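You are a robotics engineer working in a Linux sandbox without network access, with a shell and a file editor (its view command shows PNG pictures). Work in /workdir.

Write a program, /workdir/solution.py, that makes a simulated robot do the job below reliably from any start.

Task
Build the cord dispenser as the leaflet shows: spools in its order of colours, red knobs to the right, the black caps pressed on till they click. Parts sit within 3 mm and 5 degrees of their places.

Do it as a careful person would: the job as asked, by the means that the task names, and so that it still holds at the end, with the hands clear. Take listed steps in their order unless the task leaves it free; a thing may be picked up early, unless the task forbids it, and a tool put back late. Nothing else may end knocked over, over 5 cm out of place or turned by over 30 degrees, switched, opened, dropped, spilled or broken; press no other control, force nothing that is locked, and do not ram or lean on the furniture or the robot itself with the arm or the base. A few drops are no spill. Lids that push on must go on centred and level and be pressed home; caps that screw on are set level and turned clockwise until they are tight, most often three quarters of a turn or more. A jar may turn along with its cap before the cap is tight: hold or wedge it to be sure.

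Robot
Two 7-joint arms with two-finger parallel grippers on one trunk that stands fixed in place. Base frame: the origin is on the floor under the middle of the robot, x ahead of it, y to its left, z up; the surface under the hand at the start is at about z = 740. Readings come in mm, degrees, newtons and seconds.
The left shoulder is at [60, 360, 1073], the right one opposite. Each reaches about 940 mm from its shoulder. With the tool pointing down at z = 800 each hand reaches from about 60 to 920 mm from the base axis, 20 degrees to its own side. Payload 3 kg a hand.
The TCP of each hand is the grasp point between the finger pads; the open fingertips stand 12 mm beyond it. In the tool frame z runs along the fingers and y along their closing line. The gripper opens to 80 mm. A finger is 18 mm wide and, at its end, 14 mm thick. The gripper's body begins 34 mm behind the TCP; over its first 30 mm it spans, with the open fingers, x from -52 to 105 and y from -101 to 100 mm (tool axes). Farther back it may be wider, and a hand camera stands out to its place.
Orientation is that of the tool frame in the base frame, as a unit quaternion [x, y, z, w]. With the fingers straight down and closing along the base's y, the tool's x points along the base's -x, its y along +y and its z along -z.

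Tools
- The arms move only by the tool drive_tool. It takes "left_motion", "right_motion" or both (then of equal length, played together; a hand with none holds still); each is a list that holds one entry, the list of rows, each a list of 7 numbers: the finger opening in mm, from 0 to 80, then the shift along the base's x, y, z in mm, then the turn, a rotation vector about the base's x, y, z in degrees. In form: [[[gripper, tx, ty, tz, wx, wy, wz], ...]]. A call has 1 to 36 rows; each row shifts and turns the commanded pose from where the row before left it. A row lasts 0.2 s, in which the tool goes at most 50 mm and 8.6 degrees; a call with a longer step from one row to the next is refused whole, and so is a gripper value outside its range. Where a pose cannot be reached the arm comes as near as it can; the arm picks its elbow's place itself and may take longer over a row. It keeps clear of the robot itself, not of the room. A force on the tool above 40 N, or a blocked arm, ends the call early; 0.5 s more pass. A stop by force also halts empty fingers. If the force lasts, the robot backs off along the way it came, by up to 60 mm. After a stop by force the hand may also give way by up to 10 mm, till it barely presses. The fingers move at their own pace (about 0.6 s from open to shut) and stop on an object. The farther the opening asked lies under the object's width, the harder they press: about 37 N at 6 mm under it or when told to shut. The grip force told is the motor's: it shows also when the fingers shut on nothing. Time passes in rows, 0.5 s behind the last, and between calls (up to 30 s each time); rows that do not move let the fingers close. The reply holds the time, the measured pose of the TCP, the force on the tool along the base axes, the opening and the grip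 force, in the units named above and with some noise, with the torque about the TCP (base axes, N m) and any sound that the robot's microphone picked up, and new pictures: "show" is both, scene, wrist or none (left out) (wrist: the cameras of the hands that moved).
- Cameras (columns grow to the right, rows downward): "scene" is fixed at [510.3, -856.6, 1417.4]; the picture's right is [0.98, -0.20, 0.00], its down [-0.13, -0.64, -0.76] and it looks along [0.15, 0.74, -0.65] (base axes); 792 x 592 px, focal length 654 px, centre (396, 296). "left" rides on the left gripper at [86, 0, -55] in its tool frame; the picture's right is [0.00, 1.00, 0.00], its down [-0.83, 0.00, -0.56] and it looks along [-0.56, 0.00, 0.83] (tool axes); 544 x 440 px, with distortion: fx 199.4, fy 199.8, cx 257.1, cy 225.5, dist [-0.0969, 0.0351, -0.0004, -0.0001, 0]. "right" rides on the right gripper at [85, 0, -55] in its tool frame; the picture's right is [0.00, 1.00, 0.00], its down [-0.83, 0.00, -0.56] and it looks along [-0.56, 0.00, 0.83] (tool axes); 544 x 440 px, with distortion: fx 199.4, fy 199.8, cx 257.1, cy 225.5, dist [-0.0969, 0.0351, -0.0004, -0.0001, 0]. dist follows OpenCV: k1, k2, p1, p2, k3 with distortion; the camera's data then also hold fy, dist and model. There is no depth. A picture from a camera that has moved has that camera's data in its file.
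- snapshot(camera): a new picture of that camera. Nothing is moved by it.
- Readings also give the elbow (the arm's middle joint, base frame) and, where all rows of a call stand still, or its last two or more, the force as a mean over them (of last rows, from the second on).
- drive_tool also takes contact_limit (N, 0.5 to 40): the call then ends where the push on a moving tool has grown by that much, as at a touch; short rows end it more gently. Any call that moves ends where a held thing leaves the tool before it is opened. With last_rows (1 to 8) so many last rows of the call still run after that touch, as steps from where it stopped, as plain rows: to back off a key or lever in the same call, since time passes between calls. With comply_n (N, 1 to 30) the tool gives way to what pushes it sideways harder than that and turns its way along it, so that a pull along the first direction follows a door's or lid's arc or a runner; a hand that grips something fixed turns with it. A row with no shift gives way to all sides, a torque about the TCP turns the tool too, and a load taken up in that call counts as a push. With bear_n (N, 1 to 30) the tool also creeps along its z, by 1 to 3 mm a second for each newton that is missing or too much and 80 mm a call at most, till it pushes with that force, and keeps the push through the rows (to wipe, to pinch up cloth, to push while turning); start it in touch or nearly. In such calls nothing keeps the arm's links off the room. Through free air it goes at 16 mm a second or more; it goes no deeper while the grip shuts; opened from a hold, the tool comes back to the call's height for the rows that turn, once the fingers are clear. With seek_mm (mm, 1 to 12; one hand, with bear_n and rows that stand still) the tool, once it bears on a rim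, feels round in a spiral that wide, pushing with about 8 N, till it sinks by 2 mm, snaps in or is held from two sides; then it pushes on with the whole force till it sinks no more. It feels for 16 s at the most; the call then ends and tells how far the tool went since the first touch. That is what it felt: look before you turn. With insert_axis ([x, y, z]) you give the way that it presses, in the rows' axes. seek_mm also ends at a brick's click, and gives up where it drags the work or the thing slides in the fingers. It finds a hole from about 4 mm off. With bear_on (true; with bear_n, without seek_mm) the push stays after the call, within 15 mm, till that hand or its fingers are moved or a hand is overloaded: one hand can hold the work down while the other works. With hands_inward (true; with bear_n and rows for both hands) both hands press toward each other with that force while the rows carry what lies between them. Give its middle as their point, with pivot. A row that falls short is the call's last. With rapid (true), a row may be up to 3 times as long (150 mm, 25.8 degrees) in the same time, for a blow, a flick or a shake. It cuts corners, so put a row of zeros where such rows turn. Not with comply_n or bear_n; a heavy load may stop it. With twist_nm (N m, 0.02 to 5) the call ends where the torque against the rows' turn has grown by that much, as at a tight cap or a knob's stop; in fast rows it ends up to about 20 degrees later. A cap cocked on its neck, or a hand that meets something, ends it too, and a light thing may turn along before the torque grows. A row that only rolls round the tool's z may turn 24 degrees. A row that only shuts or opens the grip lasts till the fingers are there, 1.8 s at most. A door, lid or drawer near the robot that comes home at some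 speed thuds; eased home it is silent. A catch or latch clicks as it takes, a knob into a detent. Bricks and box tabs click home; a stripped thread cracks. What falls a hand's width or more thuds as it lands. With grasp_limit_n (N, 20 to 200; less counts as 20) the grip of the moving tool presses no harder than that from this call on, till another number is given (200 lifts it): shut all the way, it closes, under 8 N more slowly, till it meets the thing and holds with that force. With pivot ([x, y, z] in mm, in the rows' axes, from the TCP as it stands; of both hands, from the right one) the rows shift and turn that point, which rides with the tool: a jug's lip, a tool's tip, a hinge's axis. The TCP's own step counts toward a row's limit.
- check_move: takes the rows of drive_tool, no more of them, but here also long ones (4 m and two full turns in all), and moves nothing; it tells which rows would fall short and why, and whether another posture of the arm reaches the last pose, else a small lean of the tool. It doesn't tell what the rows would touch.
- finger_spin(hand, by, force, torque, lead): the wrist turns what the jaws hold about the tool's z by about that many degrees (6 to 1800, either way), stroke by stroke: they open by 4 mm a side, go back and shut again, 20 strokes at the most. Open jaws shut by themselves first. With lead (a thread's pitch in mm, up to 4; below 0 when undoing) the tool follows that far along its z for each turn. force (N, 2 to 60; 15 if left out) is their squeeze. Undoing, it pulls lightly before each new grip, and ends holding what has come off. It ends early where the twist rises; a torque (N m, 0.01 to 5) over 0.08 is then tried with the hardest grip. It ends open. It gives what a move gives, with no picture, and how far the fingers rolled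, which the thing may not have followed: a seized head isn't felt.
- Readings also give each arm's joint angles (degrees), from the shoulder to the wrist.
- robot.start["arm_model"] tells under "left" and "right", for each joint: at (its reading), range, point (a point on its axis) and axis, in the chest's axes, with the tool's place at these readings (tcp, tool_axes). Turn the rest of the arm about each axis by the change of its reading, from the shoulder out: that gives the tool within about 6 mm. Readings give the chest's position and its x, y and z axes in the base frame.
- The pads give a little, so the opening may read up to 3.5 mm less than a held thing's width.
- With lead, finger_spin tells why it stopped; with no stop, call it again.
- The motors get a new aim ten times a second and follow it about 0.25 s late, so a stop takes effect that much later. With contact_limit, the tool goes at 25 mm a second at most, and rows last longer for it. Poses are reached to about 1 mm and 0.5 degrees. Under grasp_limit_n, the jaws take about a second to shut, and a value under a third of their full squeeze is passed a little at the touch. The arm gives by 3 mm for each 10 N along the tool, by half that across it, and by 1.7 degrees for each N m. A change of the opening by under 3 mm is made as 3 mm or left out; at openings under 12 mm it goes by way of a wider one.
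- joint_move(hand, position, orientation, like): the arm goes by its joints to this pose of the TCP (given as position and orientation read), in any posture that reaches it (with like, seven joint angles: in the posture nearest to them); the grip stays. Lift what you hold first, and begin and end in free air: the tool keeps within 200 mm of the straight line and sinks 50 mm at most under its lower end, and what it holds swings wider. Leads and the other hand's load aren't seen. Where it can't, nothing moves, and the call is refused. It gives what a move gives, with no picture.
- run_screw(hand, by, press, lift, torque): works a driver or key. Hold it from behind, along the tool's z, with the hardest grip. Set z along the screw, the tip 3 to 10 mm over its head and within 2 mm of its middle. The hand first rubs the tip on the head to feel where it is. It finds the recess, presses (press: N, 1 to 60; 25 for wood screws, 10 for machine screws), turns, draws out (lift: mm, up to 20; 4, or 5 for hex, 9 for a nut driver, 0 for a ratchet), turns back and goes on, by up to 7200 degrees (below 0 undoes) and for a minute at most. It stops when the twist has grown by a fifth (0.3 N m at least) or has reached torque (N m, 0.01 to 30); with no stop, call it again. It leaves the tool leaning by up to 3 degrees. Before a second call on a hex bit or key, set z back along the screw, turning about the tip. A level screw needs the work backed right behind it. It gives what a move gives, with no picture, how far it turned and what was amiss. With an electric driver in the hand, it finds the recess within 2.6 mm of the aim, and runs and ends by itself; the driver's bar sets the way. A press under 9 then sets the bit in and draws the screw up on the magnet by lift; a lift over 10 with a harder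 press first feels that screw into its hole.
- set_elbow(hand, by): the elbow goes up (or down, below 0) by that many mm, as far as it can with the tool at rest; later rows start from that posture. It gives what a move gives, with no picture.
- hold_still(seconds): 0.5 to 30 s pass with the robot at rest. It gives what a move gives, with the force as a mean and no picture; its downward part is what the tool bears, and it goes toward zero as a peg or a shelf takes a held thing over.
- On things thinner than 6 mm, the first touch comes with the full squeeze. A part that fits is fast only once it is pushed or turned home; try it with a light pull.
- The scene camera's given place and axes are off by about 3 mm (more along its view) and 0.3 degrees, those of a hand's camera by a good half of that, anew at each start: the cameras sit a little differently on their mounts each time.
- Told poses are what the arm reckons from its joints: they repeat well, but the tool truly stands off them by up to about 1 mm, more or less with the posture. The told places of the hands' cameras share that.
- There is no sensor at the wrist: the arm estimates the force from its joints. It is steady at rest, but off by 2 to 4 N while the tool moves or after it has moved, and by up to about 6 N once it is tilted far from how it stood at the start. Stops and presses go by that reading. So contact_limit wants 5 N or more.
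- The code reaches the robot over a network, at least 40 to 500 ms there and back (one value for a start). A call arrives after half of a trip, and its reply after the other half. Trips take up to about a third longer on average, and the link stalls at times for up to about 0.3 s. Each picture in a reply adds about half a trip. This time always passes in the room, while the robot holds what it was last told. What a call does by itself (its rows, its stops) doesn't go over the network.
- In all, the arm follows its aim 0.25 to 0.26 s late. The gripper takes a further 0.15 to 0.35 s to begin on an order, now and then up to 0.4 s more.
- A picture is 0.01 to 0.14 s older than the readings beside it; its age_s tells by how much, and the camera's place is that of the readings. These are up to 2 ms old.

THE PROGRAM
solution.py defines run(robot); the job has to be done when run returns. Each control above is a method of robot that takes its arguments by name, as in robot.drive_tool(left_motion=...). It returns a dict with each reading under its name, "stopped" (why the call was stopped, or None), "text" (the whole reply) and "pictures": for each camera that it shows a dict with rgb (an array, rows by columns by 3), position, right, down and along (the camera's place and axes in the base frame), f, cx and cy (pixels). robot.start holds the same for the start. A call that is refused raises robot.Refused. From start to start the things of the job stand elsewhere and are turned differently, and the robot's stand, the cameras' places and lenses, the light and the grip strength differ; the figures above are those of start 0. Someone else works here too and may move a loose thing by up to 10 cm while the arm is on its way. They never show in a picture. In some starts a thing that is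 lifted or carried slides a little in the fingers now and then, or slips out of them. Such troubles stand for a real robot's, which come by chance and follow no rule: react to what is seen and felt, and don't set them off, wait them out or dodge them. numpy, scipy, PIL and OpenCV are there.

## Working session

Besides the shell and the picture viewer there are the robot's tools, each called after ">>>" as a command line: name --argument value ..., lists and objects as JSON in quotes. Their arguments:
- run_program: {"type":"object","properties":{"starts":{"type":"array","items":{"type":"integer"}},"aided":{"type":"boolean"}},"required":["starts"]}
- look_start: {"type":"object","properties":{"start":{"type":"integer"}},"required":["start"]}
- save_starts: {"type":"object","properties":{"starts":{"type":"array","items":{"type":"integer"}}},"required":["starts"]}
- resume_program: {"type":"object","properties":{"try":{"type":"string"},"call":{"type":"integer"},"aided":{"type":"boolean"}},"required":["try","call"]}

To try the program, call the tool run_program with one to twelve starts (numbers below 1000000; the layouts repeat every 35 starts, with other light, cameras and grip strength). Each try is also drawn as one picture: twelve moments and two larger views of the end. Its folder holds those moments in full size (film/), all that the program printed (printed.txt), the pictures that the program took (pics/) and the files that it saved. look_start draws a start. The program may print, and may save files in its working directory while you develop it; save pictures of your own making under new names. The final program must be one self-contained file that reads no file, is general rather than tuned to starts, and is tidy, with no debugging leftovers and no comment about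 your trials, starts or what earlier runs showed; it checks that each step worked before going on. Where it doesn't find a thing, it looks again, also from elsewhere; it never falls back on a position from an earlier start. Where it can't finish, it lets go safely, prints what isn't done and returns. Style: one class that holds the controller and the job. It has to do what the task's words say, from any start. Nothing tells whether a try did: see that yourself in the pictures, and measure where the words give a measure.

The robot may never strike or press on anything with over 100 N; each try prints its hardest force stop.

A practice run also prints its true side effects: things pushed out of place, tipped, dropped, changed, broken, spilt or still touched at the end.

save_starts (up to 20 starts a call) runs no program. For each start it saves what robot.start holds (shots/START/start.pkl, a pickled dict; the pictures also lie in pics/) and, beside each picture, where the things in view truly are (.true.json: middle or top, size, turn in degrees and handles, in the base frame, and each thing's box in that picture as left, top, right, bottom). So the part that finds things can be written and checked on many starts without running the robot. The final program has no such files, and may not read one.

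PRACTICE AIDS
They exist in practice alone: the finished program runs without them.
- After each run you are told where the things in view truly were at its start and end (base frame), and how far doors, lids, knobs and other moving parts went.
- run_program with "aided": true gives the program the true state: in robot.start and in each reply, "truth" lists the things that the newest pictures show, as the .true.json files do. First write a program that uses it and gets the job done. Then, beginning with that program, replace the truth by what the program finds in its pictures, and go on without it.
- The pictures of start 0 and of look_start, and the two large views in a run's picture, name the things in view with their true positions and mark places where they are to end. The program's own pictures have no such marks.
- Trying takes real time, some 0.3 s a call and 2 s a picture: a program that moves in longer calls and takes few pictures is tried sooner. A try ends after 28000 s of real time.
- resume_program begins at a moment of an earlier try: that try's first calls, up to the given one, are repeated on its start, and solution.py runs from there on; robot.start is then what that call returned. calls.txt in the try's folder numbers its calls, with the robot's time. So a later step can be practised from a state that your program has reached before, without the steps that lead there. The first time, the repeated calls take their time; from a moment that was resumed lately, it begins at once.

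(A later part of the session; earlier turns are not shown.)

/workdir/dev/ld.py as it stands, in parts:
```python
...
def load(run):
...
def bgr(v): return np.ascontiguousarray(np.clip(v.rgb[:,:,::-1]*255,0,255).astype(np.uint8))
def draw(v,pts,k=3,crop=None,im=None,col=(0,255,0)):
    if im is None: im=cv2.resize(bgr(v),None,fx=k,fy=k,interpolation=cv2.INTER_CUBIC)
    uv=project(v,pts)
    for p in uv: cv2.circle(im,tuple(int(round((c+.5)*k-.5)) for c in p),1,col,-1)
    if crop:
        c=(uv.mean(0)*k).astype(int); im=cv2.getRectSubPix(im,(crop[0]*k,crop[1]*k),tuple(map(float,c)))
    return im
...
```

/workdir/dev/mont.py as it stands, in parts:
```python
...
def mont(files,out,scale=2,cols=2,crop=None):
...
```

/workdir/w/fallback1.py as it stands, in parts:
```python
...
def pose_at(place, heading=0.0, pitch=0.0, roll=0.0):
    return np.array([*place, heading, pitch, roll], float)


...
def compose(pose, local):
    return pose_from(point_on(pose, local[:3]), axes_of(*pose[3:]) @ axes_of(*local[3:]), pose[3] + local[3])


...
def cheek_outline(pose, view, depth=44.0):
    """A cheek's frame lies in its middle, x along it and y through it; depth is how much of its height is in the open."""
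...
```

```bash
cd /workdir; cat dev/harness.py; cat w/droprun.py; cat w/ev.sh w/tr.sh w/build.py w/ed.py w/why.py w/hist.py; cat dev/ld.py
```

```text
"""Dev only: traces the job, logs views and truth, prints a verdict."""
import pickle,traceback,functools,time
import job
from job import *
np.set_printoptions(precision=1,suppress=True,linewidth=250)
NAMES=dict(cherry='red',canary='yellow',iris='purple',fern='green',cobalt='blue',tangerine='orange')
def short(a):
    if isinstance(a,Record):
        if hasattr(a,'name'): return a.name[4:]
        if hasattr(a,'cost'): return f'plan({a.hand} {a.grasp.pose} at {a.pose} cost {a.cost:.0f})'
        if hasattr(a,'rgb'): return f'v{getattr(a,"n","")}'
        return '..'
    if isinstance(a,(list,tuple)): return '['+' '.join(map(short,a))+']'
    if callable(a): return getattr(a,'__name__','f')
    if isinstance(a,(float,np.floating)): return f'{a:.2f}'
    return str(a)
TRACED='find_parts read_order set_cheek ease_in bring_plinth set_spool set_rod thread centre_rod set_cap slip_on press_home survey see_plinth plinth_stays cheek_stands locate examine facing_bore fetch close_on note_slide set_down let_go lose recover back_plinth put_finger nudge press_down finish cheek_error'.split()
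import io
KINDS=dict(SPOOL=SPOOL,CAP=CAP,ROD=ROD,CHEEK=CHEEK)
def dumps(o):
    f=io.BytesIO(); p=pickle.Pickler(f); p.persistent_id=lambda x: next((n for n,k in KINDS.items() if k is x),None); p.dump(o); return f.getvalue()
def state(run,call,name=None):
    c,n,b=[e for e in pickle.load(open(f'/workdir/runs/{run}/states.pkl','rb')) if e[0]<=call and name in(None,e[1])][-1]
    u=pickle.Unpickler(io.BytesIO(b)); u.persistent_load=KINDS.get; s=Assembler.__new__(Assembler); s.__dict__.update(u.load()); return s
class Traced(Assembler):
    def __init__(s,robot):
        s.f=open('trace.txt','w'); s.depth=0; s.log=[]; s.calls=0; s.truth={}; s.events=[]; s.states=[]; s.last=None
        s.note(robot.start)
        for name in ('measure_slide',):
            setattr(job,name,s.wrapf(name,getattr(job,name)))
        for k in (SPOOL,CAP,ROD,CHEEK): k.measure=s.wrapf('measure',k.measure)
        super().__init__(robot)
    def wrapf(s,name,f):
        def g(*a):
            r=f(*a); s.say(f'{name} {short(a[0])} -> {short(r)}'); return r
        return g
    def say(s,t): s.f.write(f'{s.calls:4d} {getattr(s,"reading",{}).get("time_s",0):6.1f} '+' '*s.depth+t+'\n'); s.f.flush()
    def note(s,r):
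        for n in set(t['name'] for t in r.get('truth') or []):
            new=[t for t in r['truth'] if t['name']==n]; old=s.truth.get(n,[])
            if len(new)==1 and len(old)==2: new.append(max(old,key=lambda t:np.linalg.norm(np.subtract(t['centre'],new[0]['centre']))))
            s.truth[n]=new
    def true_of(s,part,near):
        n={v:k+' cord spool' for k,v in NAMES.items()}[part.colour] if part.kind is SPOOL else 'rod cap' if part.kind is CAP else 'spool rod' if part.kind is ROD else 'dispenser cheek'
        c=point_on(near,(85,0,0)) if part.kind is ROD else near[:3]
        if n not in s.truth: return ''
        t=min(s.truth[n],key=lambda t:distance(np.array(t['centre']),c))
        return f'true-est {point_in(pose_at(c,*near[3:]),t["centre"])} yaw {t["yaw"]} tilt {t["tilt"]}'
    def drive(s,rows,**o):
        s.calls+=1
        try: return super().drive(rows,**o)
        finally:
            r=s.reading; s.note(r); heard=[l for l in r['text'].split('\n') if l.startswith('heard')]
            if r['stopped'] or heard or s.loud: s.say('  '+' '.join(f'{h} {s.measured(h)} F {r[h+"_force"]} w {r[h+"_grip_width"]}' for h in rows)+f' {(r["stopped"] or "")[:70]} {heard or ""}')
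            for h in rows:
                if len(rows)==1 and 'contact_limit' not in o and distance(s.aim[h],s.measured(h))>2.5 and not any(rows[h][-1][0][1:]) : s.say(f'  OFF {h} aim {s.aim[h]} by {s.measured(h)-s.aim[h]} j {np.round(r[h+"_joint angles"])} '+' '.join(l for l in r['text'].split('\n') if ': [' not in l and 'grip_w' not in l and 'finger_f' not in l and 'time_s' not in l)[:200])
            if s.watch and s.loud:
                q=s.robot.snapshot(camera=s.watch_cam or list(rows)[0]); s.note(q)
                s.say('     '+' | '.join(f'{t["name"].split()[-1]} {np.round(point_in(s.plinth,t["centre"])).astype(int)} {t["tilt"]} {t.get("foot_top_z")}' for t in q['truth'] if any(t['name'].endswith(w) for w in s.watch) and distance(np.array(t['centre']),s.plinth)<125))
    drops={}; patience=8
    def play(s,hand,rows,feel=None,show=False):
        """drops: part name -> share of its next long carry at which the fingers open."""
        L=s.load
        if L and L.hand==hand and L.part.name in s.drops and not feel and np.linalg.norm((rows[-1][1]-s.aim[hand])[:2])>45:
            moving=[i for i,(r,_) in enumerate(rows) if np.hypot(r[1],r[2])>1]
            k=moving[int(s.drops.pop(L.part.name)*len(moving))]
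            if k<30:
                rows=[([L.width+14 if i>=max(k-2,0) else r[0],*r[1:]],p) for i,(r,p) in enumerate(rows[:k+2])]
                s.say(f'DROP {L.part.name} row {k}'); s.load=None; s.drive({hand:rows}); s.load=L
                s.opening[hand]=0; s.lose(); s.drive({hand:s.rows(hand,[],rest=3)})
                raise Setback(f'{L.part.name} was dropped')
        return super().play(hand,rows,feel,show)
    loud=False; watch=(); watch_cam=None
    def span(s,left):
        r=super().span(left); s.say(f'span {r:.1f} F {s.reading["left_force"]} {s.reading["right_force"]}'); return r
    def view(s,hand):
        v=super().view(hand); r=s.reading; v.n=len(s.log)
        s.log.append(dict(tag=s.last,h=hand,pic=r['pictures'][hand],read={k:x for k,x in r.items() if k!='pictures'},mount=s.mount[hand].copy(),gains=s.gains[hand],call=s.calls,
            plinth=None if s.plinth is None else s.plinth.copy(),load=s.load and dict(name=s.load.part.name,held=s.load.held,gripped=s.load.gripped)))
        return v
    def after(s,name,a):
        if name=='see_plinth' and 'dispenser plinth' in s.truth:
            t=s.truth['dispenser plinth'][0]; return f' plinth {s.plinth[:4]} true-est {np.r_[t["centre"][:2],t["yaw"]]-s.plinth[[0,1,3]]} '+' '.join(f'{p.colour} {p.local[:4]}' for p in s.spools.values() if p.local is not None)
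        if name=='locate': return f' {a[0].pose} '+s.true_of(a[0],a[0].pose)
        if name in('note_slide','arrive') and s.load: return f' held-gripped {relative(s.load.gripped,s.load.held)} '+s.true_of(s.load.part,compose(s.measured(s.load.hand),s.load.held))
        if name=='close_on': return f' w {s.reading[a[1].hand+"_grip_width"]}'
        return ''
    def verdict(s):
        if not s.truth: return 'no truth'
        for cam in ('scene','left','right'): s.note(s.robot.snapshot(camera=cam))
        t=s.truth['dispenser plinth'][0]; P=pose_at((*t['centre'][:2],768),t['yaw']); out=[]; worst=0; far=0
        def err(t,c,tilt):
            e=point_in(P,t['centre'])-c; return np.linalg.norm(e),e,max(abs(t['tilt']-tilt),abs(wrap(t['yaw']-P[3],90)))
        for n,c,tilt in [('dispenser cheek',(x,0,13.7),0) for x in (73.5,-73.5)]+[(k+' cord spool',(45.7*i,y,14.3),90) for k,i,y in [('fern',-1,28),('cobalt',0,28),('iris',1,28),('cherry',-1,-28),('tangerine',0,-28),('canary',1,-28)]]+[(n,(x,y,13.8),90) for n,x in (('spool rod',3.8),('rod cap',-89.2)) for y in (28,-28)]:
            d,e,a=min((err(t,c,tilt) for t in s.truth[n]),key=lambda r:r[0]); s.say(f'{n} {e} {a}'); worst=max(worst,d)
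            if d>30: far+=1
            elif d>2.4 or a>3: out.append(f'{n} {e} {a:.0f}')
        return f'worst {worst:.1f} far {far} '+'; '.join(out)
def trace(name):
    f=getattr(Assembler,name)
    def g(s,*a,**k):
        if name=='see_plinth' and s.plinth_seen_by==a[0] and not k: return None
        if name in('fetch','bring_plinth','recover','close_on'): s.states.append((s.calls,name,dumps({k:v for k,v in s.__dict__.items() if k not in('robot','f','log','states','reading') and not callable(v)})))
        s.say(name+' '+' '.join(map(short,a))); s.depth+=1; last,s.last=s.last,name
        try:
            r=f(s,*a,**k); x=s.after(name,a)
            if x or r is not None: s.say('= '+('' if r is None else short(r))+x)
            return r
        except Setback as e:
            if not hasattr(e,'told'): e.told=1; s.say(f'SETBACK {e}'); s.events.append(f'{s.calls}:{str(e)[:45]}')
            if len(s.events)>s.patience: raise RuntimeError('too many setbacks')
            raise
        finally: s.depth-=1; s.last=last
    setattr(Traced,name,g)
for n in TRACED: trace(n)
def run(robot,cls=Traced):
    s=cls(robot)
    try: s.build()
    except Exception: s.say(traceback.format_exc()); print('CRASH',traceback.format_exc()[-200:])
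    try: v=s.verdict()
    except Exception as e: v=repr(e)
    s.say(f'VERDICT {v} | {s.events}'); print(v[:200],len(s.events))
    pickle.dump(s.log,open('data.pkl','wb')); pickle.dump(s.states,open('states.pkl','wb'))
def resume(robot,run,call,script,name=None,watch=()):
    """script(s) is run from the state saved at that call; watch: true things to print after each call."""
    old=state(run,call,name); assert old.calls==call,old.calls
    s=Traced.__new__(Traced); s.__dict__.update(old.__dict__)
    s.robot,s.reading,s.f,s.log,s.states,s.depth,s.events=robot,robot.start,open('trace.txt','w'),[],[],0,[]
    job.measure_slide=s.wrapf('measure_slide',job.measure_slide)
    for k in (SPOOL,CAP,ROD,CHEEK): k.measure=s.wrapf('measure',k.measure)
    s.watch=watch
    try: script(s)
    except Exception: s.say(traceback.format_exc()); print('CRASH',traceback.format_exc()[-200:])
    try: v=s.verdict()
    except Exception as e: v=repr(e)
    s.say(f'VERDICT {v} | {s.events}'); print(v[:300],s.events[:6])
    pickle.dump(s.log,open('data.pkl','wb')); pickle.dump(s.states,open('states.pkl','wb'))
import sys,random
sys.path.insert(0,'/workdir/dev')
import harness
from harness import *
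class T(Traced):
    patience=16
    def build(s):
        parts=random.sample(list(s.spools.values()),3)+[random.choice(s.rods),random.choice(s.caps)]
        s.drops={p.name:random.uniform(0.1,0.95) for p in parts}
        super().build()
def run(robot): random.seed(int(robot.start['pictures']['left']['rgb'].sum())); harness.run(robot,T)
#!/bin/bash
# ev.sh RUNPREFIX : setbacks and verdicts
for f in /workdir/runs/$1*/trace.txt; do echo "$(basename $(dirname $f)): $(grep SETBACK $f | sed 's/^ *\([0-9]*\) .*SETBACK \(the \)\?/\1:/' | cut -c1-55 | tr '\n' '|') $(grep VERDICT $f | sed 's/.*VERDICT//; s/|.*//' | cut -c1-120)"; done
#!/bin/bash
# tr.sh run from to
awk -v a=${2:-0} -v b=${3:-99999} '$1+0>=a && $1+0<=b' /workdir/runs/$1/trace.txt | grep -v "measure \[\|examine \|plinth_stays v\|= True\|^.\{12\} *= \[ *[0-9]\|note_slide v\|bring_plinth $" | cut -c1-${4:-200}
"""Concatenates dev/core, see, job into one file."""
import re,sys
parts=[open(f'/workdir/dev/{n}.py').read() for n in ('core','see','job')]
body=[re.sub(r'^(?:(?:from|import) .*\n)+\n*','',p) for p in parts]
head='''"""Builds the cord dispenser: cheeks into the plinth, spools in the leaflet's order, rods from the right, caps from the left.

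A pose is (x, y, z, heading, pitch, roll) in mm and degrees. Everything is found with the hand cameras.
"""
from contextlib import suppress
from itertools import islice, permutations, product

import cv2
import numpy as np
from scipy.spatial.transform import Rotation

'''
open(sys.argv[1] if len(sys.argv)>1 else '/workdir/solution.py','w').write(head+'\n\n'.join(body))
def sub(path,old,new,count=1):
    p='/workdir/dev/'+path; s=open(p).read()
    assert s.count(old)>=1,('missing',old[:60])
    assert count==0 or s.count(old)==count,('count',s.count(old),old[:60])
    open(p,'w').write(s.replace(old,new))
def between(path,a,b,new):
    p='/workdir/dev/'+path; s=open(p).read()
    assert s.count(a)==1,('a',s.count(a),a)
    i=s.index(a); j=s.index(b,i+len(a))
    open(p,'w').write(s[:i]+new+s[j:])
import sys; sys.path.insert(0,'/workdir/dev')
from harness import *
def why(s,part,hand,poses,gs=None):
    names=['spoolboard','rodboard','leaflet','plinth','table']+[p.name for p in s.standing() if p is not part for _ in p.kind.shape]
    ob=s.obstacles(lambda m:m is part)
    for g in gs or part.kind.grasps:
        ways=list(holds(hand,part,poses,g.pose))
        print(' grasp',g.pose,len(ways),'ways')
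        for way in sorted(ways,key=lambda w:abs(w[0][5])+abs(w[0][4]))[:2]:
            for h in way:
                hits=[(['palm','cam','back','wrist','f','fu','f','fu'][i],n) for i,b in enumerate(boxes_at(h,hand_shape(g.width+FINGER_ROOM))) for n,o in zip(names,ob) if overlap(b[None],o[None])]
                print('   ',h,f'stretch {stretch(hand,h):.0f} wt {wrist_turn(hand,h):.0f}',hits)
import sys,pickle,numpy as np
d=pickle.load(open(f'/workdir/runs/{sys.argv[1]}/data.pkl','rb'))
lo,hi=(int(sys.argv[2]),int(sys.argv[3])) if len(sys.argv)>3 else (0,1e9)
seen={}
for i,e in enumerate(d):
    for t in e['read'].get('truth') or []:
        c=np.array(t['centre']); L=seen.setdefault(t['name'],[])
        if not any(np.abs(c-o).max()<1.5 for o in L):
            if L and lo<=e['call']<=hi and (len(sys.argv)<5 or any(k in t['name'] for k in sys.argv[4:])): print(f"v{i} call {e['call']} {t['name']} {c} yaw {t['yaw']} tilt {t['tilt']}")
            L.append(c)
import pickle,sys,glob,time
sys.path.insert(0,'/workdir/dev')
from job import *
from mont import mont
np.set_printoptions(precision=2,suppress=True,linewidth=200)
def load(run):
    d=pickle.load(open(f'/workdir/runs/{run}/data.pkl','rb')); gains={}; mounts={}
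    for e in d:
        if e['h'] not in gains: gains[e['h']]=white_balance(e['pic'])
        mounts[e['h']]=e['mount']
    for e in d:
        r=e['read']; h=e['h']
        e['v']=make_view(e['pic'],r[h+'_position'],r[h+'_grip_width'],mounts[h],e.get('gains',gains[h])); e['truth']=r.get('truth') or []
    return d
def true(d,name):
    out=[]
    for e in d:
        for t in e['truth']:
            if t['name']==name and not any(np.linalg.norm(np.subtract(t['centre'],o[:3]))<3 for o in out): out.append(pose_at(t['centre'],t['yaw']))
    return out
def bgr(v): return np.ascontiguousarray(np.clip(v.rgb[:,:,::-1]*255,0,255).astype(np.uint8))
def draw(v,pts,k=3,crop=None,im=None,col=(0,255,0)):
    if im is None: im=cv2.resize(bgr(v),None,fx=k,fy=k,interpolation=cv2.INTER_CUBIC)
    uv=project(v,pts)
    for p in uv: cv2.circle(im,tuple(int(round((c+.5)*k-.5)) for c in p),1,col,-1)
    if crop:
        c=(uv.mean(0)*k).astype(int); im=cv2.getRectSubPix(im,(crop[0]*k,crop[1]*k),tuple(map(float,c)))
    return im
S18=[f'018_start{s}' for s in (1,2,4,6,7,8,9,10,11,12,13,15)]
```

```bash
cd /workdir/w && python3 build.py && wc -l ../solution.py && ./ev.sh 036 && sed -n 776,781p ../dev/job.py; nproc; free -g | head -2
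```

```text
1769 ../solution.py
036_start25: 20:cheek does not stand in its slot|41:cheek does not stand in its slot|63:cheek does not stand in its slot|121:green spool was dropped|205:purple spool was dropped|257:blue spool was dropped|271:blue spool is not to be found|286:blue spool is not to be found|301:blue spool is not to be found|316:blue spool is not to be found|331:blue spool is not to be found|  worst 561.4 far 8  
036_start26: 60:green spool was dropped|108:purple spool was dropped|190:red spool was dropped|294:second rod was dropped|340:rod does not go through|357:left hand does not reach its place|419:first cap was dropped|496:cap has not clicked|  worst 2.0 far 0  
036_start27: 59:green spool was dropped|101:blue spool was dropped|121:no way to grip the blue spool|127:no way to grip the blue spool|133:no way to grip the blue spool|139:no way to grip the blue spool|145:no way to grip the blue spool|151:no way to grip the blue spool|  worst 326.8 far 8  
036_start28: 81:green spool was dropped|100:no way to grip the green spool|130:no way to grip the green spool|136:no way to grip the green spool|142:no way to grip the green spool|148:no way to grip the green spool|154:no way to grip the green spool|160:no way to grip the green spool|  worst 331.0 far 9  
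036_start29: 94:blue spool was dropped|147:red spool was dropped|154:no way to grip the red spool|160:no way to grip the red spool|166:no way to grip the red spool|172:no way to grip the red spool|178:no way to grip the red spool|184:no way to grip the red spool|190:no way to grip the red spool|  worst 327.9 far 7  
036_start30: 57:green spool was dropped|84:no way to grip the green spool|90:no way to grip the green spool|96:no way to grip the green spool|102:no way to grip the green spool|108:no way to grip the green spool|114:no way to grip the green spool|120:no way to grip the green spool|  worst 309.7 far 10  
            cradles = [compose(self.spool_board, cradle) for cradle in self.cradles]
            yield from sorted((cradle for cradle in cradles if all(distance(cradle, mate.pose) > 35 for mate in self.standing())),
                              key=lambda cradle: distance(cradle, part.pose))
        places = [point_on(self.table, (x, y, 0)) for x in range(70, 330, 35) for y in range(-560, 240, 35)]
        places.sort(key=lambda place: distance(place, part.pose) + distance(place, part.goal))
        for height, pitch, roll in part.kind.rests:
2
               total        used        free      shared  buff/cache   available
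Mem:               3           0           3           0           0           3
```

```bash
cd /workdir/w && ./tr.sh 036_start25 0 130 170 | head -120
```

```text
   0    0.0 find_parts 
   0    0.0  survey 0
   3    9.6   = [v0 v1 v2]
   3    9.6 read_order 
   4   19.4 set_cheek right cheek
   4   19.4  see_plinth right
   7   29.9   = [v4 v5 v6] plinth [ 720.8 -254.9  768.2  -72.7] true-est [ 0.2 -0.1 -0.3] 
   7   29.9  fetch right cheek [right left] [[73.5  0.  13.7 90.   0.   0. ]]
   7   29.9   locate right cheek
   9   39.7    =  [ 784.1 -458.7  772.1    7.2    0.     0. ] true-est [-5.  -6.8  8.9] yaw -83.0 tilt 0
   9   39.7   close_on right cheek plan(right [ 0.  0. 29.  0.  0.  0.] at [ 784.1 -458.7  801.1    7.2    0.     0. ] cost 43)
  12   47.3    =  w 8.9
  13   48.7   = right
  14   52.2   measure_slide v9 -> [[  0.6   0.  -28.8   0.    0.    0. ] 0.89]
  14   52.2   =  held-gripped [0. 0. 0. 0. 0. 0.] true-est [-5.8  0.3  9.1] yaw -73.0 tilt 0
  14   52.2  ease_in right [ 742.  -325.3  810.7   17.3    0.     0. ]
  17   58.9     OFF right aim [ 741.8 -325.5  807.2   17.1   -0.1   -0.2] by [ 3.   0.9  7.5  0.  -0.1 -0.2] j [-4. 44.  8. 94. -8. 44. -9.] 
  17   58.9  let_go [ 742.6 -325.1  781.9   17.3    0.     0. ] [73.5  0.  13.7 90.   0.   0. ]
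  18   62.6  see_plinth right
  20   69.0   = [v10 v11] plinth [ 720.3 -254.9  768.2  -72.8] true-est [ 0.7 -0.1 -0.2] 
  20   69.0  cheek_stands right cheek [v10 v11]
  20   69.0   cheek_error right cheek [v10 v11]
  20   69.0   = False
  20   69.0  SETBACK the cheek does not stand in its slot
  20   69.0 recover 
  22   71.1 set_cheek right cheek
  22   71.1  see_plinth right
  24   77.6   = [v12 v13] plinth [ 720.7 -254.9  768.2  -72.7] true-est [ 0.3 -0.1 -0.3] 
  24   77.6  fetch right cheek [right left] [[73.5  0.  13.7 90.   0.   0. ]]
  24   77.6   locate right cheek
  26   84.2    =  [ 738.1 -323.1  785.6   11.3    0.     0. ] true-est [ 0.1 -4.   5.4] yaw -73.0 tilt 10
  26   84.2   close_on right cheek plan(right [ 0.  0. 11.  0.  8.  0.] at [ 738.1 -323.1  796.6   11.3    8.     0. ] cost 11)
  30   94.4    =  w 8.9
  31   95.8   = right
  32   98.3   = False
  32   98.3  see_plinth right
  34  106.3   = [v17 v18] plinth [ 726.1 -249.6  768.2  -78.3] true-est [-0.1  0.6  0.3] 
  35  108.9   measure_slide v19 -> [[ -1.8   0.  -10.8   0.   -7.7   0. ] 0.57]
  35  108.9   =  held-gripped [0. 0. 0. 0. 0. 0.] true-est [1.6 0.6 5.5] yaw -78.0 tilt 10
  35  108.9  ease_in right [ 741.4 -321.5  792.8   11.7    7.7    0. ]
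  38  115.3     OFF right aim [ 741.5 -321.7  789.3   11.9    7.7    0. ] by [ 1.6  0.2  6.5 -0.   0.8 -0.1] j [ -4.  43.   7. 101.  -7.  28.  -5.] 
  38  115.3  let_go [ 741.1 -321.6  781.9   11.7    0.     0. ] [73.5  0.  13.7 90.   0.   0. ]
  39  118.7  see_plinth right
  41  125.3   = [v20 v21] plinth [ 726.  -249.1  768.2  -78.1] true-est [0.  0.1 0.1] 
  41  125.3  cheek_stands right cheek [v20 v21]
  41  125.3   cheek_error right cheek [v20 v21]
  41  125.3    = [-0.7  1.4  0.7 -1.2 -4.4  0. ]
  41  125.3   = False
  41  125.3  SETBACK the cheek does not stand in its slot
  41  125.3 recover 
  43  127.4 set_cheek right cheek
  43  127.4  see_plinth right
  45  133.9   = [v22 v23] plinth [ 726.  -249.3  768.2  -78.1] true-est [-0.   0.3  0.1] 
  45  133.9  fetch right cheek [right left] [[73.5  0.  13.7 90.   0.   0. ]]
  45  133.9   locate right cheek
  47  139.3    =  [ 743.  -321.6  790.3   11.6   -4.4    0. ] true-est [ 1.1  0.4 -0.2] yaw -78.0 tilt 9
  47  139.3   close_on right cheek plan(right [ 0.  0. 11.  0.  8.  0.] at [ 743.8 -321.4  801.2   11.6    3.6    0. ] cost 9)
  52  151.1    =  w 8.9
  53  152.5   = right
  54  155.2   measure_slide v26 -> [[ -1.5   0.  -10.5   0.   -8.4   0. ] 0.83]
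  54  155.2   =  held-gripped [0. 0. 0. 0. 0. 0.] true-est [ 0.6 -0.3  0.2] yaw -78.0 tilt 5
  54  155.2  ease_in right [ 741.1 -321.3  792.5   11.9    8.4    0. ]
  58  162.2     OFF right aim [ 741.1 -321.3  801.5   11.9    8.4   -0. ] by [-0.  -0.2  3.3 -0.1 -0.5  0. ] j [ -4.  42.   7. 102.  -7.  29.  -5.] 
  60  167.1     OFF right aim [ 740.7 -321.8  789.    11.8    8.5    0.2] by [-0.5  0.   9.7 -0.1  0.6  0.1] j [ -4.  42.   7. 102.  -7.  27.  -5.] 
  60  167.1  let_go [ 741.1 -321.3  781.9   11.9    0.     0. ] [73.5  0.  13.7 90.   0.   0. ]
  61  170.9  see_plinth right
  63  177.5   = [v27 v28] plinth [ 724.7 -249.2  768.1  -78.3] true-est [0.3 0.2 0.3] 
  63  177.5  cheek_stands right cheek [v27 v28]
  63  177.5   cheek_error right cheek [v27 v28]
  63  177.5   = False
  63  177.5  SETBACK the cheek does not stand in its slot
  63  177.5 recover 
  65  179.7 set_cheek right cheek
  65  179.7  see_plinth right
  67  186.1   = [v29 v30] plinth [ 724.8 -249.2  768.1  -78.2] true-est [0.2 0.2 0.2] 
  67  186.1  fetch right cheek [right left] [[73.5  0.  13.7 90.   0.   0. ]]
  67  186.1   locate right cheek
  69  192.9    =  [ 741.4 -321.9  787.8   11.5    0.     0. ] true-est [-0.4  0.   0.2] yaw -78.0 tilt 4
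  69  192.9   close_on right cheek plan(right [ 0.  0. 11.  0.  8.  0.] at [ 741.4 -321.9  798.8   11.5    8.     0. ] cost 11)
  70  196.4      OFF right aim [ 741.4 -321.9  836.3   11.5    8.    -0. ] by [-2.  -1.6 -0.2  0.   0.2 -0.1] j [ -5.  38.   8. 103.  -7.  31.  -5.] 
  73  203.5    =  w 8.9
  74  204.8   = right
  75  207.4   measure_slide v33 -> [[ -1.7   0.  -11.2   0.   -8.2   0. ] 0.89]
  75  207.4   =  held-gripped [0. 0. 0. 0. 0. 0.] true-est [ 0.1  0.1 -0.7] yaw -78.0 tilt 4
  75  207.4  ease_in right [ 739.9 -321.2  793.1   11.8    8.2    0. ]
  77  211.8     OFF right aim [ 739.9 -321.2  802.1   11.8    8.2    0. ] by [ 1.2 -0.1  3.3  0.  -0.1 -0.3] j [ -4.  42.   7. 102.  -7.  29.  -5.] 
  79  216.8     OFF right aim [ 739.6 -321.6  789.6   11.5    8.1    0.1] by [-0.4 -0.2  8.7 -0.1  0.4 -0.2] j [ -4.  42.   7. 102.  -7.  28.  -4.] 
  79  216.8  let_go [ 739.9 -321.2  781.8   11.8    0.     0. ] [73.5  0.  13.7 90.   0.   0. ]
  80  220.6  see_plinth right
  82  227.2   = [v34 v35] plinth [ 723.4 -248.9  768.2  -78.7] true-est [-0.4 -0.1 -0.3] 
  82  227.2  cheek_stands right cheek [v34 v35]
  82  227.2   cheek_error right cheek [v34 v35]
  83  229.8  close_on right cheek plan(right [ 0.  0. 11.  0.  8.  0.] at [ 737.8 -321.   792.9   11.3    8.     0. ] cost 11)
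  87  238.7   =  w 8.9
  88  244.9    OFF right aim [ 604.5 -245.5  788.7   -0.     8.1    0.1] by [ 0.6 -1.3  2.3 -0.3  0.2 -0.1] j [ 11.  29.   0. 130.  -8.  14.  19.] 
  89  248.2  set_cheek right cheek
  89  248.2   see_plinth right
  91  254.9    = [v37 v38] plinth [ 610.  -172.7  768.3  -90.5] true-est [0.  0.7 0.5] 
  91  254.9   cheek_stands right cheek [v37 v38]
  91  254.9    cheek_error right cheek [v37 v38]
  91  254.9 set_cheek left cheek
  91  254.9  fetch left cheek [right left] [[-73.5   0.   13.7  90.    0.    0. ]]
  91  254.9   locate left cheek
  93  262.6    =  [ 788.8 -539.9  781.3    7.4    0.     0. ] true-est [ 1.3  0.7 -0.3] yaw -82.0 tilt 0
  93  262.6   close_on left cheek plan(right [ 0.  0. 11.  0.  8.  0.] at [ 788.8 -539.9  792.3    7.4    8.     0. ] cost 12)
  97  272.8    =  w 8.9
  98  274.1   = right
 100  283.8   measure_slide v41 -> [[ -1.3   0.  -11.3   0.   -7.9   0. ] 0.87]
 100  283.8   =  held-gripped [0. 0. 0. 0. 0. 0.] true-est [ 0.6 -0.4  0.3] yaw -91.0 tilt 0
 100  283.8  ease_in right [610.4 -99.2 793.4  -0.5   7.9   0. ]
 102  288.2     OFF right aim [610.4 -99.2 802.4  -0.5   7.9   0. ] by [-0.8  0.8  5.5 -0.3  0.7  0.2] j [ 24.  32.   1. 119. -12.  22.  36.] 
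 103  291.0     OFF right aim [610.8 -99.6 802.4  -0.5   7.9   0. ] by [-1.5  1.3  5.   0.   0.7  0. ] j [ 24.  32.   1. 119. -12.  22.  36.] 
 105  295.9     OFF right aim [ 611.4 -100.7  789.9   -0.6    8.    -0.2] by [ 0.4  0.1  4.   0.  -0.3  0.2] j [ 22.  34.   3. 118. -13.  22.  37.] 
 105  295.9  let_go [610.6 -99.2 782.   -0.5   0.    0. ] [-73.5   0.   13.7  90.    0.    0. ]
 106  299.9  see_plinth right
 108  306.5   = [v42 v43] plinth [ 611.9 -175.1  768.1  -90.6] true-est [ 0.1  0.1 -0.4] 
 108  306.5  cheek_stands left cheek [v42 v43]
 108  306.5   cheek_error left cheek [v42 v43]
 108  306.5 set_spool green spool
 108  306.5  see_plinth left
```

```bash
cd /workdir/w && grep -n "measure\|examine" ../runs/036_start25/trace.txt | head -14 | cut -c1-220; cat ../dev/mont.py; cat > a.py <<'E'
import sys; sys.path.insert(0,'/workdir/dev')
from ld import *
d=load('036_start25')
ims=[]
for i in (7,8):
    v=d[i]['v']; im=None
    for p,c in ((pose_at((784.1,-458.7,772.1),7.2),(0,0,255)),):
        o=cheek_outline(p,v); im=draw(v,o[o[:,10]>0,:3],2,None,im,c)
    ims.append(im[100:700,200:900])
print([t for t in d[7]['truth'] if 'cheek' in t['name'] or 'board' in t['name']])
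cv2.imwrite('a.png',np.hstack(ims))
E
python3 a.py
```

```text
4:   3    9.6  measure [v2] -> [[766.2 -21.8 765.3  89.4   0.    0. ] 0.91]
5:   3    9.6  measure [v1] -> [[699.9  56.9 765.3 -16.5   0.    0. ] 0.76]
6:   3    9.6  measure [v2] -> [[828.8 -22.3 765.3  85.7   0.    0. ] 0.73]
7:   3    9.6  measure [v2] -> [[704.2 -21.9 765.3  88.6   0.    0. ] 0.87]
8:   3    9.6  measure [v1] -> [[829.7  60.2 765.3  93.4   0.    0. ] 0.89]
9:   3    9.6  measure [v1] -> [[767.5  60.1 765.3  90.9   0.    0. ] 0.89]
10:   3    9.6  measure [v0] -> [[ 646.5 -612.4  766.6   96.9    0.     0. ] 0.91]
11:   3    9.6  measure [v0] -> [[ 701.7 -605.3  766.6   97.1    0.     0. ] 0.91]
12:   3    9.6  measure [v1] -> [[644.6  59.8 763.8  91.3   0.    0. ] 0.78]
13:   3    9.6  measure [v2] -> [[ 644.   -22.7  763.8 -179.3   90.     0. ] 0.67]
14:   3    9.6  measure [v2] -> [[ 723.9 -149.8  764.1  107.9   -7.4    0. ] 0.50]
15:   3    9.6  measure [v2] -> [[ 660.5 -169.6  764.   101.6    0.     0. ] 0.30]
16:   3    9.6  measure [v1] -> [[776.1 109.3 764.   28.2   0.    0. ] 0.09]
23:   7   29.9    examine right cheek [ 778.9 -466.7  781.     8.     0.     0. ]
import cv2,sys,numpy as np
def mont(files,out,scale=2,cols=2,crop=None):
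    ims=[]
    for f in files:
        im=cv2.imread(f) if isinstance(f,str) else f
        if crop: im=im[crop[1]:crop[3],crop[0]:crop[2]]
        im=cv2.resize(im,None,fx=scale,fy=scale,interpolation=cv2.INTER_CUBIC if scale>=1 else cv2.INTER_AREA)
        if isinstance(f,str): cv2.putText(im,f.split('/')[-1][:-4],(5,18),0,0.6,(0,0,255),2)
        ims.append(im)
    h=max(i.shape[0] for i in ims); w=max(i.shape[1] for i in ims)
    ims=[cv2.copyMakeBorder(i,0,h-i.shape[0],0,w-i.shape[1],0) for i in ims]
    while len(ims)%cols: ims.append(np.zeros_like(ims[0]))
    cv2.imwrite(out,np.vstack([np.hstack(ims[i:i+cols]) for i in range(0,len(ims),cols)]))
if __name__=='__main__':
    out=sys.argv[1]; scale=float(sys.argv[2]); cols=int(sys.argv[3]); crop=eval(sys.argv[4])
    mont(sys.argv[5:],out,scale,cols,crop)
[{'name': 'dispenser cheek', 'centre': [780.0, -466.0, 781.0], 'size': [9.0, 100.0, 61.0], 'yaw': -83.0, 'tilt': 0, 'foot_top_z': [751.0, 812.0]}, {'name': 'dispenser cheek', 'centre': [790.0, -545.0, 781.0], 'size': [9.0, 100.0, 61.0], 'yaw': -83.0, 'tilt': 0, 'foot_top_z': [751.0, 812.0]}, {'name': 'rod board', 'centre': [730.0, -512.0, 753.0], 'size': [210.0, 244.0, 27.0], 'yaw': -83.0, 'tilt': 0, 'foot_top_z': [740.0, 767.0]}, {'name': 'spool board', 'centre': [740.0, 20.0, 749.0], 'size': [164.0, 244.0, 18.0], 'yaw': -90.0, 'tilt': 0, 'foot_top_z': [740.0, 758.0]}]
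```

View /workdir/w/a.png

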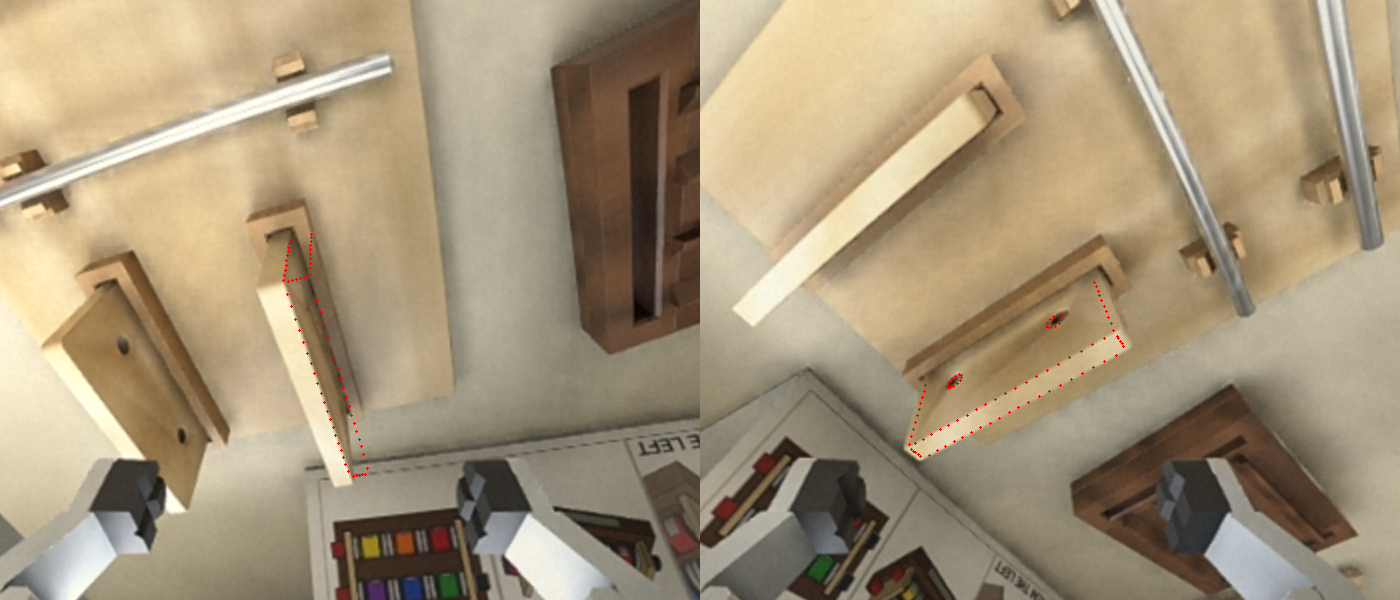

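```bash
cd /workdir/w && cat > a.py <<'E'
import sys; sys.path.insert(0,'/workdir/dev')
from ld import *
d=load('036_start25')
views=[d[i]['v'] for i in (7,8)]
guess=pose_at((778.9,-466.7,781),8)
for aside in (0,-5,5):
  for turn in (0,-3,3):
    print(aside,turn,fit(views, cheek_outline, compose(guess, pose_at((0, aside, 0), turn)), [5, 5, 1.5, 3, 0, 0]))
for v in views: print(fit([v], cheek_outline, pose_at((780,-466,781.2),7),[1,1,0,1,0,0]))
E
python3 a.py; ls ../runs | sed 's/_.*//' | uniq -c | tr '\n' ' '; du -sh ../runs; df -h /workdir | tail -1
```

```text
0 0 (array([ 780.37, -465.71,  781.35,    7.48,    0.  ,    0.  ]), np.float64(0.6276595744680851))
0 -3 (array([ 780.34, -465.71,  781.33,    7.47,    0.  ,    0.  ]), np.float64(0.6382978723404256))
0 3 (array([ 780.34, -465.71,  781.33,    7.47,    0.  ,    0.  ]), np.float64(0.6276595744680851))
-5 0 (array([ 779.76, -469.84,  780.59,   12.2 ,    0.  ,    0.  ]), np.float64(0.325))
-5 -3 (array([ 781.49, -466.6 ,  778.07,    7.11,    0.  ,    0.  ]), np.float64(0.2872340425531915))
-5 3 (array([ 779.39, -470.23,  781.05,   12.61,    0.  ,    0.  ]), np.float64(0.275))
5 0 (array([ 781.79, -462.37,  777.04,    7.06,    0.  ,    0.  ]), np.float64(0.3142857142857143))
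5 -3 (array([ 783.46, -459.1 ,  772.75,    6.58,    0.  ,    0.  ]), np.float64(0.6))
5 3 (array([ 781.27, -462.61,  779.85,   11.85,    0.  ,    0.  ]), np.float64(0.3076923076923077))
(array([ 781.14, -465.87,  781.2 ,    7.6 ,    0.  ,    0.  ]), np.float64(0.9))
(array([ 780.11, -465.54,  781.2 ,    7.34,    0.  ,    0.  ]), np.float64(0.7127659574468085))
      1 003       3 004       1 005       1 006       4 007       3 008       1 009       1 010       1 011       1 012       2 013       1 014       1 015       1 016       1 017      12 018       1 019       1 020       1 021       1 022       8 023       2 024       2 025       2 026       1 027       6 028       1 029       1 030       1 031       1 032       8 033       2 034       8 035       6 036 5.5G	../runs
/dev/vda        252G  8.4G   73G  11% /
```

```bash
cd /workdir/w && for r in "27 100 127" "28 80 136" "29 146 160" "30 56 90" "25 256 275"; do set -- $r; echo "== $1"; ./tr.sh 036_start$1 $2 $3 170 | grep -v "see_plinth\|plinth \[\|survey\|= \[v" | head -24; done; python3 hist.py 036_start25 250 300 cobalt
```

```text
== 27
 100  295.2    left [779.5 113.4 869.5 -89.9   0.    0.3] F [0.6, -1.6, 0.4] w 41.9  ['heard: thud']
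 100  295.2  lose 
 101  297.1  SETBACK the blue spool was dropped
 101  297.1 recover 
 105  305.4 set_spool blue spool
 105  305.4  fetch blue spool [left right] [[ 0.  28.  14.5  0.   0.   0. ]]
 105  305.4   locate blue spool
 108  314.8    =  [789.4 164.1 765.3 129.8   0.    0. ] true-est [-1.2  0.3 -0.3] yaw -140.0 tilt 90
 108  314.8   locate red spool
 110  322.6    =  [766.6 129.2 765.3  90.9   0.    0. ] true-est [-0.2 -0.4 -0.3] yaw 1.0 tilt 90
 110  322.6   locate orange spool
 112  330.5    =  [705.5 210.3 765.3  90.7   0.    0. ] true-est [-0.3  0.5 -0.3] yaw 0.0 tilt 90
 112  330.5   locate yellow spool
 113  334.5       OFF left aim [808.  133.2 826.1 -16.9   0.    0. ] by [-2.3 -0.9  0.2  0.2 -0.   0.1] j [15. 62.  3. 58. -3. 60.  1.] 
 121  366.1    =  [830.4  98.  765.3  95.4   0.    0. ] true-est [-1.   0.5 -0.3] yaw 5.0 tilt 90
 121  366.1   SETBACK no way to grip the blue spool
 121  366.1 recover 
 125  382.6 set_spool blue spool
 125  382.6  fetch blue spool [left right] [[ 0.  28.  14.5  0.   0.   0. ]]
 125  382.6   locate blue spool
 127  390.1    =  [789.4 164.1 765.3 129.9   0.    0. ] true-est [-1.2  0.3 -0.3] yaw -140.0 tilt 90
 127  390.1   SETBACK no way to grip the blue spool
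 127  390.1 recover 
== 28
  80  257.7  lose 
  81  259.8  SETBACK the green spool was dropped
  81  259.8 recover 
  85  267.8 set_spool green spool
  85  267.8  fetch green spool [left right] [[-45.9  28.   14.5   0.    0.    0. ]]
  85  267.8   locate green spool
  88  277.4    =  [752.8  71.8 764.  -59.7 -90.    0. ] true-est [ 2.  -0.6 -0.6] yaw -102.0 tilt 0
  88  277.4   close_on green spool plan(left [  6.6   0.    2.4   0.  -70.    0. ] at [ 753.4   74.2  770.6 -104.7   20.    -0. ] cost 55)
  91  296.3    =  w 28.9
  92  297.7   set_down [825.    0.  763.6 180.   30.    0. ]
  93  304.7    note_slide None
  93  304.7     =  held-gripped [ 0.  0.  0.  0. -0.  0.] true-est [-1.2  0.1  0.3] yaw -174.0 tilt 60
  97  312.0    let_go [825.    0.  754.5 180.    0.    0. ]
  98  315.1   locate green spool
 100  327.0    =  [831.6   2.2 754.3 177.9   0.    0. ] true-est [-0.4 -0.8  0.7] yaw -91.0 tilt 90
 100  327.0   SETBACK no way to grip the green spool
 100  327.0 recover 
 104  341.3 set_spool purple spool
 104  341.3  fetch purple spool [left right] [[45.9 28.  14.5  0.   0.   0. ]]
 104  341.3   locate purple spool
 106  348.8    =  [816.9 209.7 765.3  90.    0.    0. ] true-est [ 0.3 -0.1 -0.3] yaw 0.0 tilt 90
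 106  348.8   close_on purple spool plan(left [0.  0.  7.5 0.  0.  0. ] at [816.9 209.7 772.8 -90.    0.    0. ] cost 2)
 109  356.8    =  w 28.1
 110  358.3   = left
== 29
 146  411.9    left [617.4 -26.  869.4 -90.3   0.1  -0.1] F [0.0, 1.7, 0.2] w 41.8  ['heard: thud']
 146  411.9  lose 
 147  413.6  SETBACK the red spool was dropped
 147  413.6 recover 
 151  420.6 set_spool red spool
 151  420.6  fetch red spool [left right] [[-45.9 -28.   14.5   0.    0.    0. ]]
 151  420.6   locate red spool
 154  429.1    =  [666.9  61.5 765.3  64.6   0.    0. ] true-est [ 0.   1.  -0.3] yaw -27.0 tilt 90
 154  429.1   SETBACK no way to grip the red spool
 154  429.1 recover 
 158  448.3 set_spool red spool
 158  448.3  fetch red spool [left right] [[-45.9 -28.   14.5   0.    0.    0. ]]
 158  448.3   locate red spool
 160  455.0    =  [667.2  61.4 765.3  64.5   0.    0. ] true-est [ 0.   1.4 -0.3] yaw -27.0 tilt 90
 160  455.0   SETBACK no way to grip the red spool
 160  455.0 recover 
== 30
  56  165.3  lose 
  57  166.9  SETBACK the green spool was dropped
  57  166.9 recover 
  61  174.0 set_spool green spool
  61  174.0  fetch green spool [left right] [[-45.9  28.   14.5   0.    0.    0. ]]
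  61  174.0   locate green spool
  68  198.2    =  [742.4 114.7 765.3  67.9   0.    0. ] true-est [-0.8  0.1 -0.3] yaw 157.0 tilt 90
  68  198.2   locate red spool
  70  205.3    =  [766.9  80.  765.3  89.9   0.    0. ] true-est [ 0.  -0.1 -0.3] yaw 0.0 tilt 90
  70  205.3   locate orange spool
  72  212.3    =  [705.2 160.4 765.3  91.2   0.    0. ] true-est [-0.4  0.2 -0.3] yaw 0.0 tilt 90
  72  212.3   locate yellow spool
  74  219.2    =  [829.1  80.5 765.3  90.9   0.    0. ] true-est [-0.5  0.1 -0.3] yaw 0.0 tilt 90
  74  219.2   locate blue spool
  76  226.4    =  [828.8 160.3 765.3  90.2   0.    0. ] true-est [-0.3 -0.2 -0.3] yaw 0.0 tilt 90
  76  226.4   locate purple spool
  78  233.6    =  [766.7 160.  765.3  89.7   0.    0. ] true-est [ 0.  -0.3 -0.3] yaw 0.0 tilt 90
  78  233.6   locate first cap
  80  240.4     facing_bore left [644.2  79.8 761.1  91.    0.    0. ]
  81  242.6    =  [644.2  79.8 761.1 271.    0.    0. ] true-est [-0.2 -0.2 -0.1] yaw 180.0 tilt 90
  81  242.6   locate second cap
  83  249.3     facing_bore left [644.6 159.7 761.   91.1   0.    0. ]
  84  251.6    =  [644.6 159.7 761.  271.1   0.    0. ] true-est [-0.3 -0.6  0. ] yaw 180.0 tilt 90
  84  251.6   SETBACK no way to grip the green spool
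== 25
 256  741.4    lose 
 257  743.5    SETBACK the blue spool was dropped
 257  743.5 recover 
 261  752.9 set_spool blue spool
 261  752.9  fetch blue spool [left right] [[ 0.  28.  14.5  0.   0.   0. ]]
 261  752.9   locate blue spool
 271  792.8    SETBACK the blue spool is not to be found
 271  792.8 recover 
v123 call 260 cobalt cord spool [1125.  106.  755.] yaw -151.0 tilt 90
```

```bash
cd /workdir/w && cat > a.py <<'E'
import sys; sys.path.insert(0,'/workdir/dev')
from ld import *
ims=[]
for r,c in ((27,121),(28,100),(29,154),(30,84),(28,130)):
    d=load(f'036_start{r}')
    e=[e for e in d if e['call']<=c and e['tag']=='examine']
    e=[x for x in d if x['call']>c and x['tag']=='examine'][:2]
    ims+= [bgr(x['v'])[60:400,80:460] for x in e[:1]]
mont(ims,'a.png',1.1,3)
E
python3 a.py
```

```text
(no output)
```

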